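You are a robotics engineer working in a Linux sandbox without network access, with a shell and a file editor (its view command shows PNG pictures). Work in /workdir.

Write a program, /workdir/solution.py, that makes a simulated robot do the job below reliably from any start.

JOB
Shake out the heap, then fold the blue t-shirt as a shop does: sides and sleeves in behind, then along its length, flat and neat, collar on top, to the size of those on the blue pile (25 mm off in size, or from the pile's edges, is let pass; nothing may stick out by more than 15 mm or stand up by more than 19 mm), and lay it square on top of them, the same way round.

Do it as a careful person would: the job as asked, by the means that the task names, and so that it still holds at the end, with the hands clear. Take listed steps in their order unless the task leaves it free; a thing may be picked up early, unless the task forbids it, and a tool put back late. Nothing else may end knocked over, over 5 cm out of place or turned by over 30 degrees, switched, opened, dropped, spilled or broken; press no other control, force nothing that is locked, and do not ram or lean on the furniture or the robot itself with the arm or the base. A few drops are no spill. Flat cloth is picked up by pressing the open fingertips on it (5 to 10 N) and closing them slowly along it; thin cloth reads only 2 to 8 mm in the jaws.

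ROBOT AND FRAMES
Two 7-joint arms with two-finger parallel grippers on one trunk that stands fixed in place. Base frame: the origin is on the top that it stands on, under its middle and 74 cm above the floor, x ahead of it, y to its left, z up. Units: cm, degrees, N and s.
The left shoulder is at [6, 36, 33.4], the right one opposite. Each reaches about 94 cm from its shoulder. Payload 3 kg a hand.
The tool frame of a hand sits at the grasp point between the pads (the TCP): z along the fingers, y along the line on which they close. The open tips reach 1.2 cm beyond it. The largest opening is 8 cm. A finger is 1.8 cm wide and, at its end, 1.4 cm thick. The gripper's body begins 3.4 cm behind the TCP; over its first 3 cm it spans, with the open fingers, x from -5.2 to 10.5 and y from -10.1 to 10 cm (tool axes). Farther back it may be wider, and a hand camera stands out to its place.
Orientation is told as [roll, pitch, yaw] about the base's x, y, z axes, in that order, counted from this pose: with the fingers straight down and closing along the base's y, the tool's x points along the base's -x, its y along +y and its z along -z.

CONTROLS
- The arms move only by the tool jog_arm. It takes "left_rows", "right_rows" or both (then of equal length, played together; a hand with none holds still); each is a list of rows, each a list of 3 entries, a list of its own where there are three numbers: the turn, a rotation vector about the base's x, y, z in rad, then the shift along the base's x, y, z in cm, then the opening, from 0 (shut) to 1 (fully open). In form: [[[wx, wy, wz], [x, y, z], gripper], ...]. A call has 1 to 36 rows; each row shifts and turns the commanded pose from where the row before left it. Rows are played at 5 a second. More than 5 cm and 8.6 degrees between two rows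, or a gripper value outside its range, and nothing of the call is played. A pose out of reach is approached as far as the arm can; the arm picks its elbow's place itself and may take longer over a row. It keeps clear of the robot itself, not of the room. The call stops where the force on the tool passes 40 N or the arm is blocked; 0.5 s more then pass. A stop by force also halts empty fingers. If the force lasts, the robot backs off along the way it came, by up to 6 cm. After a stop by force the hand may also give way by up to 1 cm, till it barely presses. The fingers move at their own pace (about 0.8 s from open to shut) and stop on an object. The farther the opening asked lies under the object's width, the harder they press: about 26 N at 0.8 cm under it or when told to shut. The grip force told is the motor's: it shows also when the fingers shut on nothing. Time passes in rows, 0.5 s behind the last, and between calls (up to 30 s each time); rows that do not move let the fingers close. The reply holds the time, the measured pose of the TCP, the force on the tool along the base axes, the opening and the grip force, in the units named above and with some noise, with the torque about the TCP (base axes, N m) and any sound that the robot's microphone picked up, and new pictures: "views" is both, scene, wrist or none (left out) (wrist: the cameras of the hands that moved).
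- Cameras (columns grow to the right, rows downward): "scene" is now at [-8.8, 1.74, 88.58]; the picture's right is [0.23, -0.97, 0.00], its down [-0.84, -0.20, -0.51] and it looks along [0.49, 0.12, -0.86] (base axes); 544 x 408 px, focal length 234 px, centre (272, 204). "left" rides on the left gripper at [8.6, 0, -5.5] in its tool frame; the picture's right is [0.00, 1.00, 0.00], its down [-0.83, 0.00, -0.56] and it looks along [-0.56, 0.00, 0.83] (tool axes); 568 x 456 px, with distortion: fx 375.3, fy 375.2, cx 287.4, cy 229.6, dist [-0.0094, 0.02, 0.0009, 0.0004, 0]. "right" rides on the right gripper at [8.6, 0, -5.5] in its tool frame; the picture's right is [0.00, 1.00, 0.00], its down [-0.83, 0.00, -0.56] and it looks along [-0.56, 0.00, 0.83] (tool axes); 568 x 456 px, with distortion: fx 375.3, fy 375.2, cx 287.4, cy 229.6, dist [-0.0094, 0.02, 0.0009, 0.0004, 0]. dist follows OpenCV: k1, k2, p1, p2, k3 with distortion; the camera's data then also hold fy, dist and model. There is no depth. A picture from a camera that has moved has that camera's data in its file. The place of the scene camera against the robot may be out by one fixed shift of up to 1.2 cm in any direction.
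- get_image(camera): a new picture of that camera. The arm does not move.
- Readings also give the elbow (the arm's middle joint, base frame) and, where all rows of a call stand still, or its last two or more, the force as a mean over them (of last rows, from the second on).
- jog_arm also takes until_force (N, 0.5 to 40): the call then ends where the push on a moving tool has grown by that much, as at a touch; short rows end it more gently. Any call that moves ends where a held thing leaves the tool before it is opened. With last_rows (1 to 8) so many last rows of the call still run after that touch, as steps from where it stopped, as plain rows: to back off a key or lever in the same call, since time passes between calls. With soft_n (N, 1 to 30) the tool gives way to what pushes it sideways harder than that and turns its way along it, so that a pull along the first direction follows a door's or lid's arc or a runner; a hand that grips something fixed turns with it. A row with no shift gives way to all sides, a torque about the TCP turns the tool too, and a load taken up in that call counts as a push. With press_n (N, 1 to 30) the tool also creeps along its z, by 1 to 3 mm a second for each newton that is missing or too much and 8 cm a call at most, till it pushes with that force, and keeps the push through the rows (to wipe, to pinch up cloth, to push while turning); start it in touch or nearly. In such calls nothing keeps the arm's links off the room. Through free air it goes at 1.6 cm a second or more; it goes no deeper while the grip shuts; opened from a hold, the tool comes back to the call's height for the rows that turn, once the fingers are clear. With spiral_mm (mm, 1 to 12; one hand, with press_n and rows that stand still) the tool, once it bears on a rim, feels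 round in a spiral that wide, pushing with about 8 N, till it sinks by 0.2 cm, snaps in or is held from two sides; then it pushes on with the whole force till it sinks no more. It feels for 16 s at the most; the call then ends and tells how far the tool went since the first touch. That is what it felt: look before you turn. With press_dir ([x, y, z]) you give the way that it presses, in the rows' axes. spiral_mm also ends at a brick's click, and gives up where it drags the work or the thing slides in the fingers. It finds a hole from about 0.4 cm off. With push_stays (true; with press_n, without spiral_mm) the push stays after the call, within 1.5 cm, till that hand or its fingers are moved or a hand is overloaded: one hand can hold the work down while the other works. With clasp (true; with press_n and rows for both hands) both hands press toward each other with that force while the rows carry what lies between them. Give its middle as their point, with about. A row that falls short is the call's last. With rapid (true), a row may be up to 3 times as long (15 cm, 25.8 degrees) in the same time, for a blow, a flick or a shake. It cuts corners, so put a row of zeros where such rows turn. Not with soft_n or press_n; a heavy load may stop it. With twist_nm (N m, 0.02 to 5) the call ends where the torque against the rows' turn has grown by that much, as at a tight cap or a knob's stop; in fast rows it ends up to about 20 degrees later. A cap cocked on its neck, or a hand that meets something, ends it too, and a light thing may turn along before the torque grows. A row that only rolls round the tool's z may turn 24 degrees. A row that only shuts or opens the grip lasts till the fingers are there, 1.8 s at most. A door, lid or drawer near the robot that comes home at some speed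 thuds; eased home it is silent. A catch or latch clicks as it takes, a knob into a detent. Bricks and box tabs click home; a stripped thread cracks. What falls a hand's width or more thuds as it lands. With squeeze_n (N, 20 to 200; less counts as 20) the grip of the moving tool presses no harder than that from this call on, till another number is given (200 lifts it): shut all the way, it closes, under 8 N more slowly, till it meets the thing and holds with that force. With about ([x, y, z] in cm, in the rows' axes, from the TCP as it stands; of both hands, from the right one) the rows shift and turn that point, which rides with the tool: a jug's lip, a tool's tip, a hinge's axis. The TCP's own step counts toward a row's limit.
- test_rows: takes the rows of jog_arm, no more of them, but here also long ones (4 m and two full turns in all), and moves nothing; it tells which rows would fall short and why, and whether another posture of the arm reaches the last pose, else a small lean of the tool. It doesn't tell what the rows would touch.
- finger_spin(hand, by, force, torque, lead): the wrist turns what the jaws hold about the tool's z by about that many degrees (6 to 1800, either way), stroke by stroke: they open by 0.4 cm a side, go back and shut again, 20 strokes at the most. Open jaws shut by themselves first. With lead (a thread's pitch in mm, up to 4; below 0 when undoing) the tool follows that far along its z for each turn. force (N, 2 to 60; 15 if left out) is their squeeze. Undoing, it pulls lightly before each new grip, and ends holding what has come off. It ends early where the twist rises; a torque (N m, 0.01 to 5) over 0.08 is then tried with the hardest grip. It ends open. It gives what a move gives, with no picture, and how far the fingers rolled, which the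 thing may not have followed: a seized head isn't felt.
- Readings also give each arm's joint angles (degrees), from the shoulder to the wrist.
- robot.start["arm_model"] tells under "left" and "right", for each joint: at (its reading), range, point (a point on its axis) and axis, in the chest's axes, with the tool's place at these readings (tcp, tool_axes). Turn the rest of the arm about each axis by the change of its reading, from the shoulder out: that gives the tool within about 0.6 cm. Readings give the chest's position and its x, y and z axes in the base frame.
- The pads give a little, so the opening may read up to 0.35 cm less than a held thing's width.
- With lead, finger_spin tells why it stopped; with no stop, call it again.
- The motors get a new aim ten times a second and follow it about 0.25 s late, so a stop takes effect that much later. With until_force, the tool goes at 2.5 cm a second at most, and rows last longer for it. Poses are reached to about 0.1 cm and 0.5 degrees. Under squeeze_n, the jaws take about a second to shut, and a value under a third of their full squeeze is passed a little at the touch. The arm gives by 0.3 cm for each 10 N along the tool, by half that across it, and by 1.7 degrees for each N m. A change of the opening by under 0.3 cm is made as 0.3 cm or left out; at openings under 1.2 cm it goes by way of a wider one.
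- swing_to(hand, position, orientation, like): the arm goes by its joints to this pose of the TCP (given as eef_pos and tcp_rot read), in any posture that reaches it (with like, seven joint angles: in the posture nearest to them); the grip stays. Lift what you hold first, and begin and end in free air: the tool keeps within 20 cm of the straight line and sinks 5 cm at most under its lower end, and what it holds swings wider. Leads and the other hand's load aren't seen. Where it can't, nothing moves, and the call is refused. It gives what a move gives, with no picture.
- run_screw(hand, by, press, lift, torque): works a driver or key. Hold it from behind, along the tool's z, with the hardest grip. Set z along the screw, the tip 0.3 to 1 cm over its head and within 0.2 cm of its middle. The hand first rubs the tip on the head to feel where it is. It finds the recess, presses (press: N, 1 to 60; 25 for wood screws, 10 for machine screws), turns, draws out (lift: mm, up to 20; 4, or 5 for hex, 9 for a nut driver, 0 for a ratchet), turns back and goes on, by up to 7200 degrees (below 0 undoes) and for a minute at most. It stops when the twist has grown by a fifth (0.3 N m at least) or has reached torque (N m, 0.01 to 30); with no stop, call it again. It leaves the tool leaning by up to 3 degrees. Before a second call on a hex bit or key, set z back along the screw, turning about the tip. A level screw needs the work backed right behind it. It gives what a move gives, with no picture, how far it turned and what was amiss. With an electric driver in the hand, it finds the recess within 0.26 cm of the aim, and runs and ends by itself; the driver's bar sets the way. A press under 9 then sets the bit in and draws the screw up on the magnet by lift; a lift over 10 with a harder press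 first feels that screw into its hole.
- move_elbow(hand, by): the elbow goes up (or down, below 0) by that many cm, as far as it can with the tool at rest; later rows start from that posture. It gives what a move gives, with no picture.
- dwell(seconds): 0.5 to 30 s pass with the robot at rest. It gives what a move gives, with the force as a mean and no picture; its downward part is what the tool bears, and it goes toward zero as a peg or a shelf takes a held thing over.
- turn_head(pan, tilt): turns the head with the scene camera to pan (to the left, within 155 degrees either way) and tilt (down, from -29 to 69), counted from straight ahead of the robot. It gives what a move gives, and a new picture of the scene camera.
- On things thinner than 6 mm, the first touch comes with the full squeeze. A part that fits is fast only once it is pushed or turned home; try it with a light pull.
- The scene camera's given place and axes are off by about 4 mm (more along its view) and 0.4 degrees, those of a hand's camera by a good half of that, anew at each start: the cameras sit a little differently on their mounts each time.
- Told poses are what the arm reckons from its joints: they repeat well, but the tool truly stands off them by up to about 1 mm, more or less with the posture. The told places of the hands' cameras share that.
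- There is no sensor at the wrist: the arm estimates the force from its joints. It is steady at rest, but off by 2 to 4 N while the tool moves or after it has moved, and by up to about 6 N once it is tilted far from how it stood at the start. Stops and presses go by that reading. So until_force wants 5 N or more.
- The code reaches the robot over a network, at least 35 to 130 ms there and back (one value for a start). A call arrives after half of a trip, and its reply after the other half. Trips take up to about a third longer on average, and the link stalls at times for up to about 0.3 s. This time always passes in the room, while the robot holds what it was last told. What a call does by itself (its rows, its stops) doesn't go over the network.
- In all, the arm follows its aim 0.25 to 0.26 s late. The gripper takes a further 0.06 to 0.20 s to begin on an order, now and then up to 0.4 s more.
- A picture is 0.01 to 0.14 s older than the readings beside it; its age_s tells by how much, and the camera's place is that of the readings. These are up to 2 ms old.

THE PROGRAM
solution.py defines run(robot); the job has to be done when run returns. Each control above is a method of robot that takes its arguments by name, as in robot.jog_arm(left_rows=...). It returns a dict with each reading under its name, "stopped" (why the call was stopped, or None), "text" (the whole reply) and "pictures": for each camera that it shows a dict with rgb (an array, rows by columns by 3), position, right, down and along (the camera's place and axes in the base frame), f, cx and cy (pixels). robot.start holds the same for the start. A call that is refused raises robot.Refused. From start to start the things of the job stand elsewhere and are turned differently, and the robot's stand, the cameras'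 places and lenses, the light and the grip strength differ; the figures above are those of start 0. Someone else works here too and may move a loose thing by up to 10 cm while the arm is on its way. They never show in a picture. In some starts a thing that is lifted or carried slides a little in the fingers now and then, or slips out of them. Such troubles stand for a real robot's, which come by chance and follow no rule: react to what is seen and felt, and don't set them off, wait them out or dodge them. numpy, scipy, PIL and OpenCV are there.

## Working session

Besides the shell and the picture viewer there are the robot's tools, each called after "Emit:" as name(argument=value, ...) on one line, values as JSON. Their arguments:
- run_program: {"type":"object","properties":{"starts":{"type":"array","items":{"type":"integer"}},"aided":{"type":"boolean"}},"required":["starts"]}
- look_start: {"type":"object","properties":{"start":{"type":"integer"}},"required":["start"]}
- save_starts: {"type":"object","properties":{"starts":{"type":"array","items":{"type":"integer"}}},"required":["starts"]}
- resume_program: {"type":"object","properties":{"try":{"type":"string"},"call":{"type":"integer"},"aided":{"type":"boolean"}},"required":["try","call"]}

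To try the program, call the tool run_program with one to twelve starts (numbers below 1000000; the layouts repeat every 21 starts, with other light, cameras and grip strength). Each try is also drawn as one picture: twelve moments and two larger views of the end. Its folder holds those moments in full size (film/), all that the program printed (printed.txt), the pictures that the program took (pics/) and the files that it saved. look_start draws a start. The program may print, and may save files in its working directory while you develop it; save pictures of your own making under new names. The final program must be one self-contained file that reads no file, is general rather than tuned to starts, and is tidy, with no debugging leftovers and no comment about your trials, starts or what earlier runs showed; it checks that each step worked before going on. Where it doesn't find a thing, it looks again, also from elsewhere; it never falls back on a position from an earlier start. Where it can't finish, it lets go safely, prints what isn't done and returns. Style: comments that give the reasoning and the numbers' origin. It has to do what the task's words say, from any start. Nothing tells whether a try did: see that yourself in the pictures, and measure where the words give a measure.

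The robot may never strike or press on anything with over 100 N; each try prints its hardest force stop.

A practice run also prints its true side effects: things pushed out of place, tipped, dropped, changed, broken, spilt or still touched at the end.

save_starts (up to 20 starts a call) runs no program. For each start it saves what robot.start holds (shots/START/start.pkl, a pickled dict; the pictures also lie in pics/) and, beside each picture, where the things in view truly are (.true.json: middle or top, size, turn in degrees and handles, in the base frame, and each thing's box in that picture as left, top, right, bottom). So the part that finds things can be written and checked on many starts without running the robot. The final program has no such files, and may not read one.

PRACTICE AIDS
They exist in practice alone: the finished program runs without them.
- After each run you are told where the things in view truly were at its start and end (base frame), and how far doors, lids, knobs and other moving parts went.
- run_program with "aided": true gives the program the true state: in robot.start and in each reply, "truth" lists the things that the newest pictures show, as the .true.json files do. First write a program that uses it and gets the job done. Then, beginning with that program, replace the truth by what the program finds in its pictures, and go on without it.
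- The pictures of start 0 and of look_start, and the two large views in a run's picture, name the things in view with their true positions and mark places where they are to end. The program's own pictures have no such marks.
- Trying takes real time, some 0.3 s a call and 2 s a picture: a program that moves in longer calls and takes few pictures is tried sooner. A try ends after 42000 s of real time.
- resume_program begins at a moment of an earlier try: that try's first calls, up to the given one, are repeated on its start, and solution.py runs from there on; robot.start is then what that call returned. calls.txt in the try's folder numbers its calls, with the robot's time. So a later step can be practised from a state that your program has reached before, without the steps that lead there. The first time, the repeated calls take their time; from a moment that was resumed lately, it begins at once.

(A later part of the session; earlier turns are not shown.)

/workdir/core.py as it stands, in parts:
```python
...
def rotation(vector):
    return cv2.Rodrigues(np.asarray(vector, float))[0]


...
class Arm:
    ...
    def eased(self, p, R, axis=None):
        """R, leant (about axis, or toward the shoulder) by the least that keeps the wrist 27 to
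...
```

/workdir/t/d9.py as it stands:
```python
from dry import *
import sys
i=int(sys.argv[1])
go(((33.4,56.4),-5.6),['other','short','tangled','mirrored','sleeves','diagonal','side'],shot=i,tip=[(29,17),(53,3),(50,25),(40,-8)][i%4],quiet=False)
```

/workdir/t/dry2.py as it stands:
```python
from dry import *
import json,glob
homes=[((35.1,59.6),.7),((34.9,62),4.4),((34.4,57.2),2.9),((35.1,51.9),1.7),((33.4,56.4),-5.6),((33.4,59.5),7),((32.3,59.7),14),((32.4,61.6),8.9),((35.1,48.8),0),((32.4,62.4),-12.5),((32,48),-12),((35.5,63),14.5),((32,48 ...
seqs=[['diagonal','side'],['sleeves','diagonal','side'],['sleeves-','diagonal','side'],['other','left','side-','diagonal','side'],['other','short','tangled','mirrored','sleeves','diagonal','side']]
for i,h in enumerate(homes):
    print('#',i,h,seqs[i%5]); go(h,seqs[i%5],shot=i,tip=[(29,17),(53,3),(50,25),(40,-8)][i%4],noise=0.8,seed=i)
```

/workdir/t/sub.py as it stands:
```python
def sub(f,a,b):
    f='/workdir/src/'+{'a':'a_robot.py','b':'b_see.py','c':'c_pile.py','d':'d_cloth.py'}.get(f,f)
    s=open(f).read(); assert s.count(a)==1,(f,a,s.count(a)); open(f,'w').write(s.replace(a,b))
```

```bash
cd /workdir; ./mk; cd t; time python3 d9.py 9 2>&1 | cut -c1-230 | head -120; cat ../mock.py
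```

```text
    t=1 left [42. 56. 45.] q [ -4  -6 -17 106 -14 111 -22] min x 7 min y 26 q4 131 
    t=1 right [ 50. -38.  26.] q [  8  -8 -10 137  -2  61 -91] min x 7 min y -38 q4 137 
== pick_up 
    t=3 left [43. -0. 51.] q [ 26   4  10  87  22 107  35] min x 6 min y 8 q4 133 
    t=3 right [ 50. -38.  26.] q [  8  -8 -10 137  -2  61 -91] min x 10 min y -38 q4 139 
    t=6 left [47. 42. 40.] q [ 15 -28 -20 135 -10  72 -90] min x -1 min y 14 q4 135 
    t=6 right [ 40. -12.  28.] q [ 20 -20  15 147   6  52 -27] min x 2 min y -37 q4 148 
    t=8 right [51.  5. 20.] q [ 23  20  21 114  -9  48  -9] min x 9 min y -32 q4 138 
    t=9 right [51.  5.  8.] q [ 26  32  17 114 -16  35  -5] min x 24 min y -25 q4 115 
    t=10 right [51.  5.  1.] q [ 28  41  14 112 -19  29  -2] min x 27 min y -23 q4 114 
== take_lowest ('right',)
    t=14 left [47. 33. 36.] q [ 20 -26 -14 140  -7  65 -80] min x -1 min y 34 q4 140 
    t=14 right [46. 10. 80.] q [ 18  -7  21  82  50  57 -60] min x 8 min y -32 q4 115 
    t=17 right [46. 10. 80.] q [ 17  -7  21  82  50  57 -60] min x 5 min y -33 q4 103 
    t=19 left [46. 18. 30.] q [ 26 -14   1 138 -10  61 -57] min x 1 min y 19 q4 141 
    t=19 right [ 46. -38.  40.] q [ -3 -21  -4 129   8  83 -98] min x -0 min y -41 q4 129 
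    t=22 left [47. -1.  8.] q [ 34  25   8 127  -7  29 -46] min x 10 min y 5 q4 138 
    t=24 left [47. -1.  1.] q [ 36  35   6 124  -9  21 -45] min x 24 min y 6 q4 126 
== hold_up 
    t=28 left [47. 25. 60.] q [  6 -14  -2  95  21 109 -81] min x 4 min y 8 q4 136 
    t=28 right [ 47. -25.  60.] q [  3 -14   1  95  22 109 -81] min x 2 min y -40 q4 127 
    t=30 left [47. 22. 60.] q [  7 -14   0  95  22 108 -78] min x 6 min y 32 q4 95 
    t=30 right [ 47. -23.  60.] q [  4 -14   3  95  23 108 -79] min x 6 min y -36 q4 95 
    t=32 left [47. 18. 60.] q [  8 -13   3  94  23 105 -74] min x 6 min y 28 q4 95 
    t=32 right [ 47. -25.  70.] q [  3  -7   0  72  25 120 -76] min x 7 min y -36 q4 89 
    t=33 left [47. 18. 60.] q [  9 -13   3  94  23 105 -74] min x 4 min y 27 q4 115 
    t=33 right [ 47. -25.  70.] q [  3  -7   0  72  25 120 -76] min x 4 min y -36 q4 101 
== change_corner ('right', -0.6, np.float64(60.0))
    t=35 left [50. 17. 36.] q [  9  -7   8 121  15  78 -78] min x -0 min y 23 q4 121 
    t=35 right [ 50. -24.  36.] q [  4  -9   7 123  14  79 -84] min x -2 min y -36 q4 123 
    t=39 right [ 36. -13.  32.] q [ 12 -14  24 132   5  85 -48] min x 5 min y -35 q4 132 
    t=40 right [27. -7.  8.] q [ 10   4  42 163 -10  16  35] min x 3 min y -33 q4 163 
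    t=42 right [27. -7.  1.] q [ 33  21  10 156 -52   4  68] min x 17 min y -28 q4 161 
== hold_up 
    t=45 left [47. 24. 60.] q [  5 -14   0  95  22 108 -79] min x 6 min y 24 q4 119 
    t=45 right [ 47. -24.  60.] q [ -7 -14  10  95  24 109 -82] min x -6 min y -35 q4 162 
    t=48 left [47. 34. 60.] q [  1 -14  -7  94  18 113 -90] min x 6 min y 33 q4 95 
    t=48 right [ 47. -34.  60.] q [-11 -14   3  93  20 114 -93] min x 6 min y -41 q4 95 
    t=53 left [47. 32. 60.] q [  2 -14  -6  94  19 112 -89] min x 6 min y 37 q4 94 
    t=53 right [ 47. -33.  60.] q [-11 -14   4  94  21 113 -91] min x 6 min y -40 q4 94 
    t=54 left [47. 32. 60.] q [  2 -14  -6  94  19 112 -89] min x 4 min y 37 q4 115 
    t=54 right [ 47. -33.  60.] q [-10 -14   4  94  21 113 -91] min x 4 min y -40 q4 115 
== change_corner ('left', 0.6, np.float64(26.0))
    t=56 left [50. 31.  6.] q [   3   20    1  137   17   39 -101] min x -1 min y 34 q4 150 
    t=56 right [ 50. -32.   6.] q [ -9  20  11 137  11  38 -97] min x -1 min y -39 q4 150 
    t=60 left [36. 13. 32.] q [ 20 -13  17 132   4  85 -46] min x 6 min y 12 q4 142 
    t=61 left [33. 10.  8.] q [ 19   5  23 161  -8  14  -3] min x 5 min y 13 q4 161 
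    t=62 left [33. 10.  1.] q [ 33  21   4 156 -31   3  15] min x 18 min y 18 q4 160 
== hold_up 
    t=66 left [47. 22. 60.] q [ -7 -14  11  95  25 109 -80] min x -3 min y 17 q4 161 
    t=66 right [ 47. -22.  60.] q [ -8 -14  13  95  25 109 -80] min x 5 min y -36 q4 139 
    t=69 left [47. 34. 60.] q [-12 -14   3  93  20 114 -93] min x 6 min y 31 q4 95 
    t=69 right [ 47. -34.  60.] q [-13 -14   4  93  21 114 -93] min x 6 min y -41 q4 95 
    t=74 left [47. 32. 60.] q [-11 -14   4  94  21 114 -91] min x 6 min y 35 q4 94 
    t=74 right [ 47. -32.  60.] q [-12 -14   5  94  21 114 -91] min x 7 min y -40 q4 94 
    t=75 left [47. 32. 60.] q [-11 -14   4  94  21 114 -91] min x 4 min y 35 q4 115 
    t=75 right [ 47. -32.  60.] q [-12 -14   5  94  21 114 -91] min x 4 min y -40 q4 115 
    t=77 left [47. 32. 60.] q [-11 -14   4  94  21 114 -91] min x 6 min y 35 q4 94 
== take_lowest ('right',)
    t=78 left [47. 33. 36.] q [-11 -26  14 140   7  65 -91] min x -0 min y 33 q4 140 
    t=78 right [46. 10. 80.] q [  2  -8  34  81  53  58 -61] min x 5 min y -36 q4 95 
    t=80 right [46. 10. 80.] q [  2  -8  34  81  53  58 -61] min x 4 min y -32 q4 102 
    t=82 left [46. 18. 30.] q [ -7 -17  33 139   0  60 -66] min x -0 min y 18 q4 141 
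    t=82 right [ 46. -38.  40.] q [ -17  -21    9  129   11   84 -102] min x -0 min y -40 q4 129 
    t=86 left [47. -1.  8.] q [  5  30  35 125 -32  33 -29] min x 9 min y 7 q4 139 
    t=87 left [47. -1.  1.] q [ 11  40  27 122 -39  27 -24] min x 29 min y 7 q4 124 
== hold_up 
    t=91 left [47. 25. 60.] q [-36 -17  31  94  30 113 -88] min x 2 min y 10 q4 137 
    t=91 right [ 47. -25.  60.] q [-12 -15  13  95  25 110 -84] min x 2 min y -39 q4 126 
    t=93 left [47. 38. 60.] q [ -41  -13   23   91   22  118 -102] min x 6 min y 31 q4 94 
    t=93 right [ 47. -38.  60.] q [-17 -12   3  91  19 116 -98] min x 6 min y -45 q4 95 
    t=99 left [47. 37. 60.] q [ -41  -14   24   92   23  117 -101] min x 8 min y 33 q4 92 
    t=99 right [ 47. -37.  60.] q [-17 -13   4  92  20 116 -97] min x 7 min y -43 q4 92 
    t=100 left [47. 37. 60.] q [ -41  -14   24   92   23  117 -101] min x 6 min y 31 q4 113 
    t=100 right [ 47. -37.  60.] q [-17 -13   4  92  20 116 -97] min x 5 min y -43 q4 113 
== change_corner ('right', -0.6, np.float64(43.0))
    t=102 left [50. 36. 19.] q [-41   3  38 136   9  57 -99] min x -4 min y 25 q4 140 
    t=102 right [ 50. -36.  19.] q [ -15    2   12  136   10   57 -100] min x -6 min y -43 q4 140 
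    t=106 right [ 36. -13.  32.] q [ -1 -16  36 132   8  86 -50] min x 4 min y -38 q4 138 
    t=108 right [27. -7.  8.] q [ -7   6  56 162 -19  17  42] min x 2 min y -31 q4 162 
    t=109 right [27. -7.  1.] q [ 21  23  19 154 -64   8  76] min x 19 min y -30 q4 160 
== hold_up 
    t=113 left [47. 25. 60.] q [-38 -18  33  94  30 113 -89] min x 5 min y 29 q4 135 
    t=113 right [ 47. -25.  60.] q [-77  52 127  96 -20 108 -40] min x 11 min y -60 q4 162 WALL 
    t=116 left [47. 25. 60.] q [-38 -18  32  94  30 114 -89] min x 6 min y 31 q4 94 
    t=116 right [ 47. -25.  60.] q [-78  52 127  95 -20 108 -40] min x 17 min y -56 q4 95 WALL 
    t=116 left [47. 26. 60.] q [-39 -18  32  94  30 114 -90] min x 6 min y 31 q4 94 
    t=116 right [ 47. -26.  60.] q [-78  53 127  95 -20 109 -40] min x 17 min y -56 q4 95 WALL 
    t=117 left [47. 26. 60.] q [-39 -18  32  94  29 114 -91] min x 6 min y 31 q4 94 
    t=117 right [ 47. -26.  60.] q [-78  53 127  95 -20 109 -40] min x 17 min y -56 q4 95 WALL 
    t=118 left [47. 27. 60.] q [-39 -17  31  94  29 114 -91] min x 7 min y 31 q4 94 
    t=118 right [ 47. -27.  60.] q [-79  53 127  95 -20 110 -41] min x 17 min y -57 q4 95 WALL 
    t=119 left [47. 27. 60.] q [-39 -17  31  94  29 115 -91] min x 7 min y 31 q4 94 
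    t=119 right [ 47. -27.  60.] q [-79  54 127  95 -21 110 -41] min x 17 min y -57 q4 95 WALL 
    t=119 left [47. 28. 60.] q [-39 -17  31  94  29 115 -92] min x 7 min y 31 q4 94 
    t=119 right [ 47. -28.  60.] q [-79  54 127  95 -21 110 -41] min x 17 min y -57 q4 95 WALL 
    t=120 left [47. 28. 60.] q [-39 -17  30  94  28 115 -93] min x 7 min y 31 q4 94 
    t=120 right [ 47. -28.  60.] q [-80  54 127  95 -21 111 -42] min x 16 min y -57 q4 95 WALL 
    t=121 left [47. 29. 60.] q [-40 -17  30  94  28 115 -93] min x 7 min y 31 q4 94 
    t=121 right [ 47. -29.  60.] q [-80  54 127  95 -21 111 -42] min x 16 min y -57 q4 95 WALL 
    t=122 left [47. 29. 60.] q [-40 -17  30  94  28 115 -94] min x 7 min y 31 q4 94 
    t=122 right [ 47. -29.  60.] q [-80  55 127  95 -21 112 -42] min x 16 min y -57 q4 95 WALL 
    t=123 left [47. 30. 60.] q [-40 -17  29  94  28 115 -94] min x 7 min y 31 q4 94 
    t=123 right [ 47. -30.  60.] q [-81  55 127  95 -21 112 -43] min x 16 min y -58 q4 95 WALL 
    t=123 left [47. 30. 60.] q [-40 -17  29  94  27 116 -95] min x 7 min y 32 q4 94 
    t=123 right [ 47. -30.  60.] q [-81  55 127  94 -22 113 -43] min x 16 min y -58 q4 94 WALL 
    t=124 left [47. 31. 60.] q [-40 -17  29  94  27 116 -95] min x 7 min y 32 q4 94 
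    t=124 right [ 47. -31.  60.] q [-81  55 127  94 -22 113 -43] min x 16 min y -58 q4 94 WALL 
    t=125 left [47. 31. 60.] q [-40 -16  28  93  27 116 -96] min x 7 min y 32 q4 93 
    t=125 right [ 47. -31.  60.] q [-82  56 128  94 -22 113 -44] min x 16 min y -58 q4 94 WALL 
    t=126 left [47. 32. 60.] q [-41 -16  28  93  26 116 -96] min x 7 min y 32 q4 93 
    t=126 right [ 47. -32.  60.] q [-82  56 128  94 -22 114 -44] min x 16 min y -58 q4 94 WALL 
    t=127 left [47. 32. 60.] q [-41 -16  28  93  26 116 -97] min x 7 min y 32 q4 93 
    t=127 right [ 47. -32.  60.] q [-82  56 128  94 -22 114 -44] min x 16 min y -58 q4 94 WALL 
    t=127 left [47. 33. 60.] q [-41 -16  27  93  26 117 -97] min x 7 min y 32 q4 93 
    t=127 right [ 47. -33.  60.] q [-82  56 128  93 -23 115 -45] min x 16 min y -58 q4 93 WALL 
    t=128 left [47. 34. 60.] q [-41 -15  27  93  25 117 -98] min x 7 min y 32 q4 93 
    t=128 right [ 47. -34.  60.] q [-83  57 128  93 -23 115 -45] min x 15 min y -59 q4 93 WALL 
    t=129 left [47. 32. 60.] q [-41 -16  28  93  26 116 -97] min x 7 min y 32 q4 93 
    t=129 right [ 47. -32.  60.] q [-82  56 128  94 -22 114 -44] min x 16 min y -58 q4 94 WALL 
"""Kinematic dry run: checks a program's moves for reach, elbow place and row limits."""
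import numpy as np, pickle, copy
from kin import *
class Refused(Exception): pass
def segdist(a,b,c,d):
    t=np.linspace(0,1,9)[:,None]; return np.linalg.norm((a+(b-a)*t)[:,None]-(c+(d-c)*t)[None],axis=2).min()
class Mock:
    Refused=Refused
    def __init__(s,st=None,quiet=False):
        s.start=st or pickle.load(open('/workdir/shots/0/start.pkl','rb')); s.t=0; s.quiet=quiet
        s.q={h:np.array(s.start[h+'_joint angles'],float) for h in ARM}
        s.g={h:s.start[h+'_opening']/8 for h in ARM}
    def state(s):
        r=dict(s.start); r['time']=s.t; r['stopped']=None; r['text']=''
        for h,a in ARM.items():
            p,R,P,_=a.fk(s.q[h]); r[h+'_eef_pos']=np.round(p,1).tolist(); r[h+'_tcp_rot']=np.round(to_rpy(R),1).tolist(); r[h+'_opening']=max(0.4,s.g[h]*8); r[h+'_joint angles']=s.q[h].tolist(); r[h+'_elbow']=P[3].tolist()
        return r
    def gap(s):
        S={}
        for h,a in ARM.items():
            p,R,P,_=a.fk(s.q[h]); z=R[:,2]; y=R[:,1]; x=R[:,0]
            S[h]=[(P[3],P[4],6),(P[4],P[6],6.5),(P[6],p-z*10,5),(p-z*7-y*7.5,p-z*7+y*7.5,3.2),(p-z*7,p-z*6+x*8.6,2.5),(p-z*3,p,1.5),(P[1],P[3],7),(P[0]*[1,1,0],P[0],8.5)]
        return min((segdist(a,b,c,d)-r-t,i,j) for i,(a,b,r) in enumerate(S['left']) for j,(c,d,t) in enumerate(S['right']))
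    def jog_arm(s,left_rows=None,right_rows=None,rapid=False,**k):
        R_={h:r for h,r in(('left',left_rows),('right',right_rows)) if r is not None}
        cur={h:ARM[h].fk(s.q[h])[:2] for h in R_}; worst={h:0 for h in R_}; E={h:[] for h in R_}; Q={h:[] for h in R_}; gap=(99,0,0)
        n=len(left_rows or right_rows); assert 1<=n<=36 and all(len(r)==n for r in R_.values())
        for i in range(n):
            for h,rows in R_.items():
                w,d,g=rows[i]; p,R=cur[h]
                assert np.linalg.norm(d)<=5*(3 if rapid else 1) and np.degrees(np.linalg.norm(w))<=8.6*(3 if rapid else 1) and 0<=g<=1
                p=p+d; R=Rot.from_rotvec(w).as_matrix()@R; s.g[h]=g; cur[h]=(p,R)
                s.q[h],e,er,P=ARM[h].ik(s.q[h],p,R); worst[h]=max(worst[h],e,er/3); E[h]+=[P[3],P[4]]; Q[h].append(s.q[h])
            gap=min(gap,s.gap())
        for h in R_:
            e=np.array(E[h]); q=np.array(Q[h])
            flags=('SHORT %.1f '%worst[h] if worst[h]>0.3 else '')+('WALL ' if e[:,0].min()<-12 or e[::2,1].min()<-40.5 or e[:,1].min()<-46 else '')+('GAP %.1f %d %d '%gap if gap[0]<3 else '')+('Q6 ' if q[:,5].min()<-10 else '')
            if flags or not s.quiet: print('   t=%.0f'%s.t,h,np.round(cur[h][0]),'q',np.round(s.q[h]).astype(int),'min x %.0f min y %.0f q4 %.0f'%(e[:,0].min(),e[:,1].min(),q[:,3].max()),flags)
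        s.t+=0.2*n+0.6
        return s.state()
    def swing_to(s,hand,position,orientation,like=None):
        if not s.quiet: print('   swing',hand,np.round(np.array(like)).astype(int))
        s.q[hand]=ARM[hand].ik(like,np.array(position),rpy(*orientation))[0]; s.t+=1.5; return s.state()
    def move_elbow(s,hand,by): s.t+=1; return s.state()
    def test_rows(s,**k): return {'text':''}
    def get_image(s,camera): return s.state()
    def turn_head(s,**k): s.t+=1.3; return s.state()
    def dwell(s,seconds): s.t+=seconds; return s.state()
real	0m7.308s
user	0m7.298s
sys	0m0.140s
```

```bash
cd /workdir/t; python3 - <<'E'
from sub import sub
sub('a',"keeps the wrist 27 to","keeps the wrist 31 to")
sub('a',"27 - d,","31 - d,")
E
cd ..; ./mk; cd t; python3 d9.py 9 2>&1 | grep -E "==|WALL|SHORT|GAP|Q6|Taking|Attempt|home|swing|q4 1[56]" | cut -c1-200 | head -90
```

```text
== pick_up 
== take_lowest ('right',)
== hold_up 
== change_corner ('right', -0.6, np.float64(60.0))
    t=40 right [27. -7.  9.] q [ 13   6  38 156   2  32  24] min x 5 min y -32 q4 156 
    t=42 right [27. -7.  1.] q [ 21  22  25 154 -16  18  36] min x 18 min y -28 q4 156 
== hold_up 
    t=45 right [ 47. -24.  60.] q [ -3 -14   6  95  23 109 -81] min x -3 min y -35 q4 157 
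== change_corner ('left', 0.6, np.float64(26.0))
    t=56 left [50. 31.  6.] q [   3   20    1  137   17   39 -101] min x -1 min y 34 q4 150 
    t=56 right [ 50. -32.   6.] q [ -5  20   8 137  13  38 -99] min x -1 min y -39 q4 150 
    t=61 left [33. 10.  8.] q [ 20   6  23 156  -8  26  -2] min x 6 min y 13 q4 156 
    t=62 left [33. 10.  1.] q [ 27  21  12 153 -26  13  11] min x 18 min y 15 q4 156 
== hold_up 
    t=66 left [47. 22. 60.] q [  2 -14   5  95  23 108 -79] min x -1 min y 17 q4 156 
== take_lowest ('right',)
== hold_up 
== change_corner ('right', -0.6, np.float64(43.0))
    t=108 right [27. -7.  8.] q [  5   7  46 156  -1  32  26] min x 4 min y -31 q4 156 
    t=109 right [27. -7.  1.] q [ 15  23  29 154 -23  19  41] min x 19 min y -29 q4 156 
== hold_up 
    t=113 right [ 47. -25.  60.] q [-10 -15  11  95  24 110 -83] min x -4 min y -34 q4 157 
== change_corner ('left', 1, np.float64(52.5))
   swing left [ 33 -17   0 136  -1  85 -47]
    t=129 left [33. 11.  8.] q [ 35   6   8 156  -5  26  -9] min x 6 min y 15 q4 156 
    t=130 left [33. 11.  1.] q [ 38  20   3 154 -14  12  -3] min x 17 min y 15 q4 156 
== hold_up 
    t=134 left [47. 25. 60.] q [ 17 -15 -11  96  19 108 -79] min x -0 min y 17 q4 157 
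== change_corner ('right', 0.6, np.float64(43.0))
== hold_up 
    t=156 right [ 47. -22.  60.] q [ -5 -14  10  95  25 108 -79] min x -5 min y -35 q4 153 
== lay_face_up 
    t=166 left [53. 24.  3.] q [ 18  33  -5 120  11  53 -85] min x -6 min y 25 q4 156 
== fold_sides 
    t=175 left [43. 21. 22.] q [ 26 -15  -4 153  -1  41 -67] min x 5 min y 10 q4 153 
    t=175 right [ 39. -33.  22.] q [ -7 -21  12 157   5  58 -89] min x 2 min y -37 q4 157 
    t=176 left [43. 21.  8.] q [ 26   8  -4 155   2  16 -69] min x 10 min y 24 q4 156 
    t=176 right [ 39. -33.   9.] q [-10  10  28 153 -52  55 -30] min x 7 min y -34 q4 156 
    t=178 left [43. 21.  1.] q [ 24  23  -1 152   5   5 -72] min x 20 min y 24 q4 154 
    t=178 right [ 39. -33.   2.] q [ -7  23  23 150 -71  51  -7] min x 21 min y -35 q4 153 
    t=181 left [48. 20. 52.] q [ 24 -16  -3 107   1  93 -69] min x 3 min y 23 q4 154 
    t=181 right [ 48. -34.  52.] q [-17 -22  16 112   5  94 -93] min x 0 min y -36 q4 156 
   swing right [  2 -21   0 112   0  94 -88]
    t=188 left [53. 24.  2.] q [ 20  37  -8 114  12  60 -87] min x -3 min y 25 q4 157 
    t=188 right [ 53. -38.   2.] q [  0  35  -3 117   0  58 -93] min x -4 min y -38 q4 157 
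== see_strip 
== fold_length 
    t=197 left [28.  7. 24.] q [  51  -22    4  156   -3   49 -124] min x 3 min y 8 q4 156 
    t=200 left [28. -8. 16.] q [  53    6   10  141  -11   31 -108] min x 8 min y 1 q4 150 
    t=211 left [28.  5. 23.] q [  31  -28   28  165   36   29 -152] min x -3 min y 8 q4 165 
    t=212 left [48. 30. 40.] q [-28 -21  31 126  11  83 -32] min x -7 min y 13 q4 156 
== see_packet 
   swing left [35 23  8 71 21 94 39]
== push (Rect(45.0 24.0 a=18.0 35.2x27.5), -90)
    t=225 left [35. 37.  2.] q [  0  17 -13 160  91  42   4] min x 23 min y 38 q4 160 
    t=231 left [43. 41. 17.] q [ -1  -9 -19 157  53  46  43] min x 9 min y 39 q4 161 
    t=233 left [54. 24. 45.] q [ 13  11  -2  85   7 117  12] min x 6 min y 26 q4 154 
== push (Rect(35.7 34.9 a=88.0 35.2x27.5), 90)
== push (Rect(40.1 17.8 a=90.0 35.2x27.5), 180)
    t=249 left [32. 57. 17.] q [-21  -3 -29 148  23  67  21] min x 2 min y 37 q4 150 
    t=254 left [35. 37.  2.] q [ -8  18  -5 157  72  41   5] min x 23 min y 39 q4 157 
    t=257 left [43. 40. 17.] q [ -9  -4 -12 151  43  56  36] min x 12 min y 39 q4 157 
    t=259 left [49. 18. 45.] q [ 11   4   7  94  11 114  20] min x 6 min y 21 q4 150 
== see_packet 
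== draw_onto_pile 
    t=262 right [ 28. -25.  24.] q [  25  -25    3  157   -1   80 -153] min x 0 min y -38 q4 157 
    t=265 right [ 28. -11.  16.] q [  33  -10   18  156   -1   50 -131] min x 4 min y -36 q4 157 
    t=266 right [ 28. -11.   9.] q [  32    4   12  156   21   40 -155] min x 10 min y -31 q4 157 
    t=267 right [ 28. -11.   2.] q [  31   18   13  154   25   25 -160] min x 16 min y -28 q4 155 
    t=270 right [27. -2. 17.] q [  55   -8    3  156   -7   31 -115] min x 8 min y -33 q4 156 
    t=272 right [27. 32.  8.] q [ 66  43   7 101 -12  21 -99] min x 9 min y -31 q4 153 
== check_stack 
== push (Rect(45.2 60.0 a=88.0 35.2x27.5), 0)
   swing left [ 59  25  -1 109 -19  81 -25]
    t=289 left [42. 41.  2.] q [ 39  26 -35 150 -65  25 -24] min x 20 min y -9 q4 150 
    t=296 left [43. 37. 17.] q [ 44  -8 -34 155 -55  55 -41] min x 11 min y 27 q4 155 
    t=298 left [54. 60. 45.] q [ 18  27 -54  75   2 117 -37] min x 8 min y 34 q4 151 
== push (Rect(33.9 44.5 a=-5.6 35.2x27.5), 180)
   swing left [-17  19  -5  74 -12 118 -25]
== push (Rect(33.4 56.4 a=-5.6 35.2x27.5), 90)
    t=318 left [34. 26. 17.] q [ 21 -14  15 162 -35  58 -37] min x -1 min y 20 q4 162 
    t=320 left [34. 26.  9.] q [ 17   3  15 160 -48  49 -22] min x 10 min y 20 q4 162 
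    t=321 left [34. 26.  2.] q [ 18  20  12 154 -62  44  -8] min x 16 min y 20 q4 159 
    t=323 left [34. 41.  2.] q [  7  16  -4 161 -89  37  -6] min x 23 min y 22 q4 161 
    t=327 left [43. 37. 17.] q [  9  -8   2 156 -53  50 -45] min x 10 min y 30 q4 162 
    t=328 left [42. 56. 45.] q [ -9  -5 -13 106 -14 111 -23] min x 3 min y 32 q4 154 
  home ((33.4, 56.4), -5.6) end Rect(33.4 56.4 a=-5.6 35.2x27.5) t=331 cpu=6
```

```bash
cd /workdir/t; sleep 5; python3 dry2.py 2>&1 | grep -vE "^   push" | cut -c1-200 | head -120
```

```text
# 0 ((35.1, 59.6), 0.7) ['diagonal', 'side']
The shirt lies folded on the pile.
  home ((35.1, 59.6), 0.7) end Rect(34.5 59.2 a=0.1 35.2x27.5) t=224 cpu=4
# 1 ((34.9, 62), 4.4) ['sleeves', 'diagonal', 'side']
The shirt lies folded on the pile.
  home ((34.9, 62), 4.4) end Rect(35.5 62.0 a=3.9 35.2x27.5) t=244 cpu=4
# 2 ((34.4, 57.2), 2.9) ['sleeves-', 'diagonal', 'side']
hold_up    t=72 right [ 47. -22.  60.] q [ 31 -15 -18  95  18 105 -73] min x -0 min y -41 q4 154 WALL 
hold_up    t=80 right [ 47. -30.  70.] q [ 29 -10 -27  73  19 120 -80] min x 4 min y -41 q4 102 WALL 
The shirt lies folded on the pile.
  home ((34.4, 57.2), 2.9) end Rect(34.3 57.6 a=1.4 35.2x27.5) t=247 cpu=4
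# 3 ((35.1, 51.9), 1.7) ['other', 'left', 'side-', 'diagonal', 'side']
The shirt lies folded on the pile.
  home ((35.1, 51.9), 1.7) end Rect(35.8 52.3 a=1.1 35.2x27.5) t=276 cpu=5
# 4 ((33.4, 56.4), -5.6) ['other', 'short', 'tangled', 'mirrored', 'sleeves', 'diagonal', 'side']
hold_up    t=158 right [ 47. -22.  60.] q [ 31 -15 -19  95  18 105 -73] min x -0 min y -41 q4 154 WALL 
hold_up    t=165 right [ 47. -30.  70.] q [ 29  -8 -29  71  20 122 -80] min x 4 min y -41 q4 100 WALL 
push    t=346 left [32. 36. 17.] q [ 32 -28 -15 174 -55  58 -39] min x -5 min y 30 q4 174 SHORT 0.3 
The shirt lies folded on the pile.
  home ((33.4, 56.4), -5.6) end Rect(32.9 56.7 a=-5.9 35.2x27.5) t=356 cpu=6
# 5 ((33.4, 59.5), 7) ['diagonal', 'side']
The shirt lies folded on the pile.
  home ((33.4, 59.5), 7) end Rect(32.0 59.5 a=4.0 35.2x27.5) t=222 cpu=4
# 6 ((32.3, 59.7), 14) ['sleeves', 'diagonal', 'side']
hold_up    t=72 right [ 47. -22.  60.] q [ 31 -15 -18  95  18 105 -73] min x -0 min y -41 q4 154 WALL 
hold_up    t=80 right [ 47. -30.  70.] q [ 29 -10 -27  73  19 120 -80] min x 4 min y -41 q4 102 WALL 
The shirt lies folded on the pile.
  home ((32.3, 59.7), 14) end Rect(33.3 60.7 a=18.4 35.2x27.4) t=247 cpu=4
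# 7 ((32.4, 61.6), 8.9) ['sleeves-', 'diagonal', 'side']
The shirt lies folded on the pile.
  home ((32.4, 61.6), 8.9) end Rect(33.0 60.5 a=7.8 35.2x27.5) t=245 cpu=4
# 8 ((35.1, 48.8), 0) ['other', 'left', 'side-', 'diagonal', 'side']
The shirt lies folded on the pile.
  home ((35.1, 48.8), 0) end Rect(34.5 48.6 a=0.9 34.8x27.2) t=286 cpu=5
# 9 ((32.4, 62.4), -12.5) ['other', 'short', 'tangled', 'mirrored', 'sleeves', 'diagonal', 'side']
The shirt lies folded on the pile.
  home ((32.4, 62.4), -12.5) end Rect(32.6 61.9 a=-9.4 35.2x27.5) t=335 cpu=6
# 10 ((32, 48), -12) ['diagonal', 'side']
hold_up    t=53 right [ 47. -22.  60.] q [ 31 -15 -18  95  18 105 -73] min x -0 min y -41 q4 154 WALL 
hold_up    t=60 right [ 47. -30.  70.] q [ 29  -8 -28  71  20 122 -80] min x 4 min y -41 q4 100 WALL 
draw_onto_pile    t=171 left [46. 33.  8.] q [  16   13   -8  145  -18   38 -155] min x 14 min y 6 q4 145 GAP 0.9 7 1 
draw_onto_pile    t=171 right [21. 32.  8.] q [ 62  43  15 102 -27  22 -85] min x 6 min y -31 q4 154 GAP 0.9 7 1 
draw_onto_pile    t=174 left [46. 34. 20.] q [  16   -5   -8  145  -16   56 -160] min x 11 min y 31 q4 146 GAP 0.5 7 1 
draw_onto_pile    t=174 right [21. 33. 20.] q [ 58  32  22 101 -21  34 -90] min x 16 min y -15 q4 102 GAP 0.5 7 1 
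The shirt lies folded on the pile.
  home ((32, 48), -12) end Rect(31.1 48.2 a=-16.4 35.2x27.5) t=225 cpu=4
# 11 ((35.5, 63), 14.5) ['sleeves', 'diagonal', 'side']
The shirt lies folded on the pile.
  home ((35.5, 63), 14.5) end Rect(35.5 63.5 a=14.0 35.2x27.5) t=243 cpu=4
# 12 ((32, 48), 14) ['sleeves-', 'diagonal', 'side']
The shirt lies folded on the pile.
  home ((32, 48), 14) end Rect(33.3 48.7 a=16.3 35.2x27.4) t=238 cpu=4
```

```bash
cd /workdir/t; python3 - <<'E'
from sub import sub
sub('a',"keeps the wrist 31 to","keeps the wrist 27 to")
sub('a',"31 - d,","27 - d,")
sub('a','def eased(self, p, R, axis=None):','def eased(self, p, R, axis=None, roomy=False):')
sub('a','''        elbow off the walls."""''','''        elbow off the walls. Roomy: a little more, where that takes the wrist out to 31 cm."""''')
sub('a','''        return rotation(axis * leans[np.argmin(lack''','''        lack += 0.05 * roomy * np.maximum(31 - d, 0)
        return rotation(axis * leans[np.argmin(lack''')
sub('d',"R, axis=R[:, 1])","R, axis=R[:, 1], roomy=len(targets) == 1)")
E
cd ..; ./mk; cd t; (for i in 9 4 1 6; do python3 d9.py $i 2>&1 | grep -E "WALL|SHORT|GAP|Q6|Taking|Attempt|home" | cut -c1-200 | head -20; done) ; python3 dry2.py 2>&1 | grep -vE "^   push|The shirt lies" | cut -c1-200 | head -120
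```

```text
  home ((33.4, 56.4), -5.6) end Rect(33.4 56.4 a=-5.6 35.2x27.5) t=331 cpu=6
    t=113 right [ 47. -25.  60.] q [-79  51 126  96 -19 108 -41] min x 11 min y -59 q4 160 WALL 
    t=116 right [ 47. -26.  60.] q [-79  51 127  96 -19 108 -41] min x 17 min y -56 q4 96 WALL 
    t=116 right [ 47. -26.  60.] q [-79  51 127  95 -19 108 -41] min x 17 min y -56 q4 95 WALL 
    t=117 right [ 47. -27.  60.] q [-80  52 127  95 -19 109 -42] min x 16 min y -56 q4 95 WALL 
    t=118 right [ 47. -27.  60.] q [-80  52 127  95 -19 109 -42] min x 16 min y -56 q4 95 WALL 
    t=119 right [ 47. -28.  60.] q [-80  52 127  95 -19 110 -42] min x 16 min y -57 q4 95 WALL 
    t=120 right [ 47. -28.  60.] q [-81  52 127  95 -20 110 -43] min x 16 min y -57 q4 95 WALL 
    t=120 right [ 47. -29.  60.] q [-81  53 127  95 -20 110 -43] min x 16 min y -57 q4 95 WALL 
    t=121 right [ 47. -29.  60.] q [-81  53 127  95 -20 111 -43] min x 16 min y -57 q4 95 WALL 
    t=122 right [ 47. -30.  60.] q [-82  53 127  95 -20 111 -43] min x 16 min y -57 q4 95 WALL 
    t=123 right [ 47. -30.  60.] q [-82  54 127  95 -20 112 -44] min x 16 min y -57 q4 95 WALL 
    t=124 right [ 47. -31.  60.] q [-82  54 127  94 -21 112 -44] min x 16 min y -57 q4 94 WALL 
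    t=124 right [ 47. -31.  60.] q [-83  54 127  94 -21 112 -44] min x 15 min y -58 q4 94 WALL 
    t=125 right [ 47. -32.  60.] q [-83  54 127  94 -21 113 -45] min x 15 min y -58 q4 94 WALL 
    t=126 right [ 47. -32.  60.] q [-83  54 127  94 -21 113 -45] min x 15 min y -58 q4 94 WALL 
    t=127 right [ 47. -33.  60.] q [-83  55 127  94 -21 114 -45] min x 15 min y -58 q4 94 WALL 
    t=128 right [ 47. -33.  60.] q [-84  55 127  94 -21 114 -46] min x 15 min y -58 q4 94 WALL 
    t=128 right [ 47. -34.  60.] q [-84  55 127  93 -22 115 -46] min x 15 min y -58 q4 93 WALL 
    t=129 right [ 47. -33.  60.] q [-83  55 127  94 -21 114 -45] min x 15 min y -58 q4 94 WALL 
    t=130 right [ 47. -33.  60.] q [-83  55 127  94 -21 114 -45] min x 13 min y -62 q4 114 WALL 
    t=158 right [ 47. -22.  60.] q [ 31 -15 -19  95  18 105 -73] min x -0 min y -41 q4 154 WALL 
    t=165 right [ 47. -30.  70.] q [ 29  -8 -29  71  20 122 -80] min x 4 min y -41 q4 100 WALL 
  home ((33.4, 56.4), -5.6) end Rect(33.4 56.4 a=-5.6 35.2x27.5) t=334 cpu=6
    t=56 right [ 47. -32.  60.] q [ 24 -16 -24  95  15 111 -84] min x 3 min y -41 q4 115 WALL 
  home ((33.4, 56.4), -5.6) end Rect(33.4 56.4 a=-5.6 35.2x27.5) t=337 cpu=6
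# 0 ((35.1, 59.6), 0.7) ['diagonal', 'side']
  home ((35.1, 59.6), 0.7) end Rect(34.5 59.2 a=0.1 35.2x27.5) t=223 cpu=4
# 1 ((34.9, 62), 4.4) ['sleeves', 'diagonal', 'side']
  home ((34.9, 62), 4.4) end Rect(35.5 62.0 a=3.9 35.2x27.5) t=246 cpu=4
# 2 ((34.4, 57.2), 2.9) ['sleeves-', 'diagonal', 'side']
hold_up    t=72 right [ 47. -22.  60.] q [ 31 -15 -18  95  18 105 -73] min x -0 min y -41 q4 154 WALL 
hold_up    t=80 right [ 47. -30.  70.] q [ 29 -10 -27  73  19 120 -80] min x 4 min y -41 q4 102 WALL 
  home ((34.4, 57.2), 2.9) end Rect(34.3 57.6 a=1.4 35.2x27.5) t=249 cpu=4
# 3 ((35.1, 51.9), 1.7) ['other', 'left', 'side-', 'diagonal', 'side']
  home ((35.1, 51.9), 1.7) end Rect(35.8 52.3 a=1.1 35.2x27.5) t=275 cpu=5
# 4 ((33.4, 56.4), -5.6) ['other', 'short', 'tangled', 'mirrored', 'sleeves', 'diagonal', 'side']
hold_up    t=113 right [ 47. -25.  60.] q [-79  51 126  96 -19 108 -41] min x 11 min y -59 q4 160 WALL 
hold_up    t=116 right [ 47. -26.  60.] q [-79  51 127  96 -19 108 -41] min x 17 min y -56 q4 96 WALL 
hold_up    t=116 right [ 47. -26.  60.] q [-79  51 127  95 -19 108 -41] min x 17 min y -56 q4 95 WALL 
hold_up    t=117 right [ 47. -27.  60.] q [-80  52 127  95 -19 109 -42] min x 16 min y -56 q4 95 WALL 
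hold_up    t=118 right [ 47. -27.  60.] q [-80  52 127  95 -19 109 -42] min x 16 min y -56 q4 95 WALL 
hold_up    t=119 right [ 47. -28.  60.] q [-80  52 127  95 -19 110 -42] min x 16 min y -57 q4 95 WALL 
hold_up    t=120 right [ 47. -28.  60.] q [-81  52 127  95 -20 110 -43] min x 16 min y -57 q4 95 WALL 
hold_up    t=120 right [ 47. -29.  60.] q [-81  53 127  95 -20 110 -43] min x 16 min y -57 q4 95 WALL 
hold_up    t=121 right [ 47. -29.  60.] q [-81  53 127  95 -20 111 -43] min x 16 min y -57 q4 95 WALL 
hold_up    t=122 right [ 47. -30.  60.] q [-82  53 127  95 -20 111 -43] min x 16 min y -57 q4 95 WALL 
hold_up    t=123 right [ 47. -30.  60.] q [-82  54 127  95 -20 112 -44] min x 16 min y -57 q4 95 WALL 
hold_up    t=124 right [ 47. -31.  60.] q [-82  54 127  94 -21 112 -44] min x 16 min y -57 q4 94 WALL 
hold_up    t=124 right [ 47. -31.  60.] q [-83  54 127  94 -21 112 -44] min x 15 min y -58 q4 94 WALL 
hold_up    t=125 right [ 47. -32.  60.] q [-83  54 127  94 -21 113 -45] min x 15 min y -58 q4 94 WALL 
hold_up    t=126 right [ 47. -32.  60.] q [-83  54 127  94 -21 113 -45] min x 15 min y -58 q4 94 WALL 
hold_up    t=127 right [ 47. -33.  60.] q [-83  55 127  94 -21 114 -45] min x 15 min y -58 q4 94 WALL 
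hold_up    t=128 right [ 47. -33.  60.] q [-84  55 127  94 -21 114 -46] min x 15 min y -58 q4 94 WALL 
hold_up    t=128 right [ 47. -34.  60.] q [-84  55 127  93 -22 115 -46] min x 15 min y -58 q4 93 WALL 
hold_up    t=129 right [ 47. -33.  60.] q [-83  55 127  94 -21 114 -45] min x 15 min y -58 q4 94 WALL 
hold_up    t=130 right [ 47. -33.  60.] q [-83  55 127  94 -21 114 -45] min x 13 min y -62 q4 114 WALL 
Taking hold again: there is no room for the arm
hold_up    t=132 right [ 47. -25.  60.] q [-79  51 126  96 -19 108 -41] min x 16 min y -57 q4 96 WALL 
hold_up    t=133 right [ 47. -26.  60.] q [-79  51 126  96 -19 108 -41] min x 17 min y -56 q4 96 WALL 
hold_up    t=134 right [ 47. -26.  60.] q [-79  51 127  95 -19 108 -41] min x 17 min y -56 q4 95 WALL 
hold_up    t=135 right [ 47. -27.  60.] q [-80  52 127  95 -19 109 -42] min x 16 min y -56 q4 95 WALL 
hold_up    t=136 right [ 47. -27.  60.] q [-80  52 127  95 -19 109 -42] min x 16 min y -56 q4 95 WALL 
hold_up    t=137 right [ 47. -28.  60.] q [-80  52 127  95 -20 110 -42] min x 16 min y -57 q4 95 WALL 
hold_up    t=138 right [ 47. -28.  60.] q [-81  53 127  95 -20 110 -42] min x 16 min y -57 q4 95 WALL 
hold_up    t=138 right [ 47. -29.  60.] q [-81  53 127  95 -20 110 -43] min x 16 min y -57 q4 95 WALL 
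hold_up    t=139 right [ 47. -29.  60.] q [-81  53 127  95 -20 111 -43] min x 16 min y -57 q4 95 WALL 
hold_up    t=140 right [ 47. -30.  60.] q [-82  53 127  95 -20 111 -43] min x 16 min y -57 q4 95 WALL 
hold_up    t=141 right [ 47. -30.  60.] q [-82  54 127  95 -20 112 -44] min x 16 min y -57 q4 95 WALL 
hold_up    t=142 right [ 47. -31.  60.] q [-82  54 127  95 -21 112 -44] min x 16 min y -57 q4 95 WALL 
hold_up    t=142 right [ 47. -31.  60.] q [-83  54 127  94 -21 112 -44] min x 15 min y -58 q4 94 WALL 
hold_up    t=143 right [ 47. -32.  60.] q [-83  54 127  94 -21 113 -45] min x 15 min y -58 q4 94 WALL 
hold_up    t=144 right [ 47. -32.  60.] q [-83  55 127  94 -21 113 -45] min x 15 min y -58 q4 94 WALL 
hold_up    t=145 right [ 47. -33.  60.] q [-83  55 127  94 -21 114 -45] min x 15 min y -58 q4 94 WALL 
hold_up    t=146 right [ 47. -33.  60.] q [-84  55 127  94 -21 114 -46] min x 15 min y -58 q4 94 WALL 
hold_up    t=146 right [ 47. -34.  60.] q [-84  55 127  94 -22 114 -46] min x 15 min y -58 q4 94 WALL 
hold_up    t=147 right [ 47. -34.  60.] q [-84  55 127  93 -22 115 -46] min x 15 min y -58 q4 93 WALL 
hold_up    t=148 right [ 47. -35.  60.] q [-85  56 127  93 -22 115 -47] min x 15 min y -59 q4 93 WALL 
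hold_up    t=149 right [ 47. -35.  60.] q [-85  56 127  93 -22 116 -47] min x 15 min y -59 q4 93 WALL 
hold_up    t=150 right [ 47. -36.  60.] q [-85  56 127  92 -23 117 -48] min x 15 min y -59 q4 93 WALL 
hold_up    t=151 right [ 47. -37.  60.] q [-86  57 127  92 -23 117 -49] min x 14 min y -59 q4 92 WALL 
hold_up    t=152 right [ 47. -39.  60.] q [-86  57 127  91 -24 119 -50] min x 14 min y -59 q4 91 WALL 
hold_up    t=153 right [ 47. -37.  60.] q [-86  57 127  92 -23 117 -49] min x 14 min y -59 q4 92 WALL 
hold_up    t=154 right [ 47. -37.  60.] q [-86  57 127  92 -23 117 -49] min x 12 min y -63 q4 112 WALL 
Taking hold again: there is no room for the arm
change_corner    t=156 right [ 47. -37.  60.] q [-86  57 127  92 -23 117 -49] min x 14 min y -59 q4 92 WALL 
push    t=375 left [32. 36. 17.] q [ 32 -28 -15 174 -55  58 -39] min x -5 min y 30 q4 174 SHORT 0.3 
  home ((33.4, 56.4), -5.6) end Rect(32.9 56.7 a=-5.9 35.2x27.5) t=385 cpu=7
# 5 ((33.4, 59.5), 7) ['diagonal', 'side']
  home ((33.4, 59.5), 7) end Rect(32.0 59.5 a=4.0 35.2x27.5) t=223 cpu=4
# 6 ((32.3, 59.7), 14) ['sleeves', 'diagonal', 'side']
hold_up    t=72 right [ 47. -22.  60.] q [ 31 -15 -18  95  18 105 -73] min x -0 min y -41 q4 154 WALL 
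hold_up    t=80 right [ 47. -30.  70.] q [ 29 -10 -27  73  19 120 -80] min x 4 min y -41 q4 102 WALL 
  home ((32.3, 59.7), 14) end Rect(33.3 60.7 a=18.4 35.2x27.4) t=253 cpu=4
# 7 ((32.4, 61.6), 8.9) ['sleeves-', 'diagonal', 'side']
  home ((32.4, 61.6), 8.9) end Rect(33.0 60.5 a=7.8 35.2x27.5) t=244 cpu=4
# 8 ((35.1, 48.8), 0) ['other', 'left', 'side-', 'diagonal', 'side']
  home ((35.1, 48.8), 0) end Rect(34.5 48.6 a=0.9 34.8x27.2) t=286 cpu=5
# 9 ((32.4, 62.4), -12.5) ['other', 'short', 'tangled', 'mirrored', 'sleeves', 'diagonal', 'side']
  home ((32.4, 62.4), -12.5) end Rect(32.6 61.9 a=-9.4 35.2x27.5) t=336 cpu=6
# 10 ((32, 48), -12) ['diagonal', 'side']
hold_up    t=53 right [ 47. -22.  60.] q [ 31 -15 -18  95  18 105 -73] min x -0 min y -41 q4 154 WALL 
hold_up    t=60 right [ 47. -30.  70.] q [ 29  -8 -28  71  20 122 -80] min x 4 min y -41 q4 100 WALL 
draw_onto_pile    t=173 left [46. 33.  8.] q [ -15   14   21  145  -29   40 -147] min x 14 min y 7 q4 145 GAP 0.9 7 1 
draw_onto_pile    t=173 right [21. 32.  8.] q [ 62  43  16 102 -28  23 -84] min x 6 min y -32 q4 157 GAP 0.9 7 1 
draw_onto_pile    t=176 left [46. 34. 20.] q [ -17   -6   25  145  -13   55 -163] min x 11 min y 31 q4 146 GAP 0.5 7 1 
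draw_onto_pile    t=176 right [21. 33. 20.] q [ 57  32  22 101 -22  35 -89] min x 16 min y -15 q4 102 GAP 0.5 7 1 
  home ((32, 48), -12) end Rect(31.1 48.2 a=-16.4 35.2x27.5) t=229 cpu=4
# 11 ((35.5, 63), 14.5) ['sleeves', 'diagonal', 'side']
  home ((35.5, 63), 14.5) end Rect(35.5 63.5 a=14.0 35.2x27.5) t=242 cpu=4
# 12 ((32, 48), 14) ['sleeves-', 'diagonal', 'side']
  home ((32, 48), 14) end Rect(33.3 48.7 a=16.3 35.2x27.4) t=240 cpu=4
```

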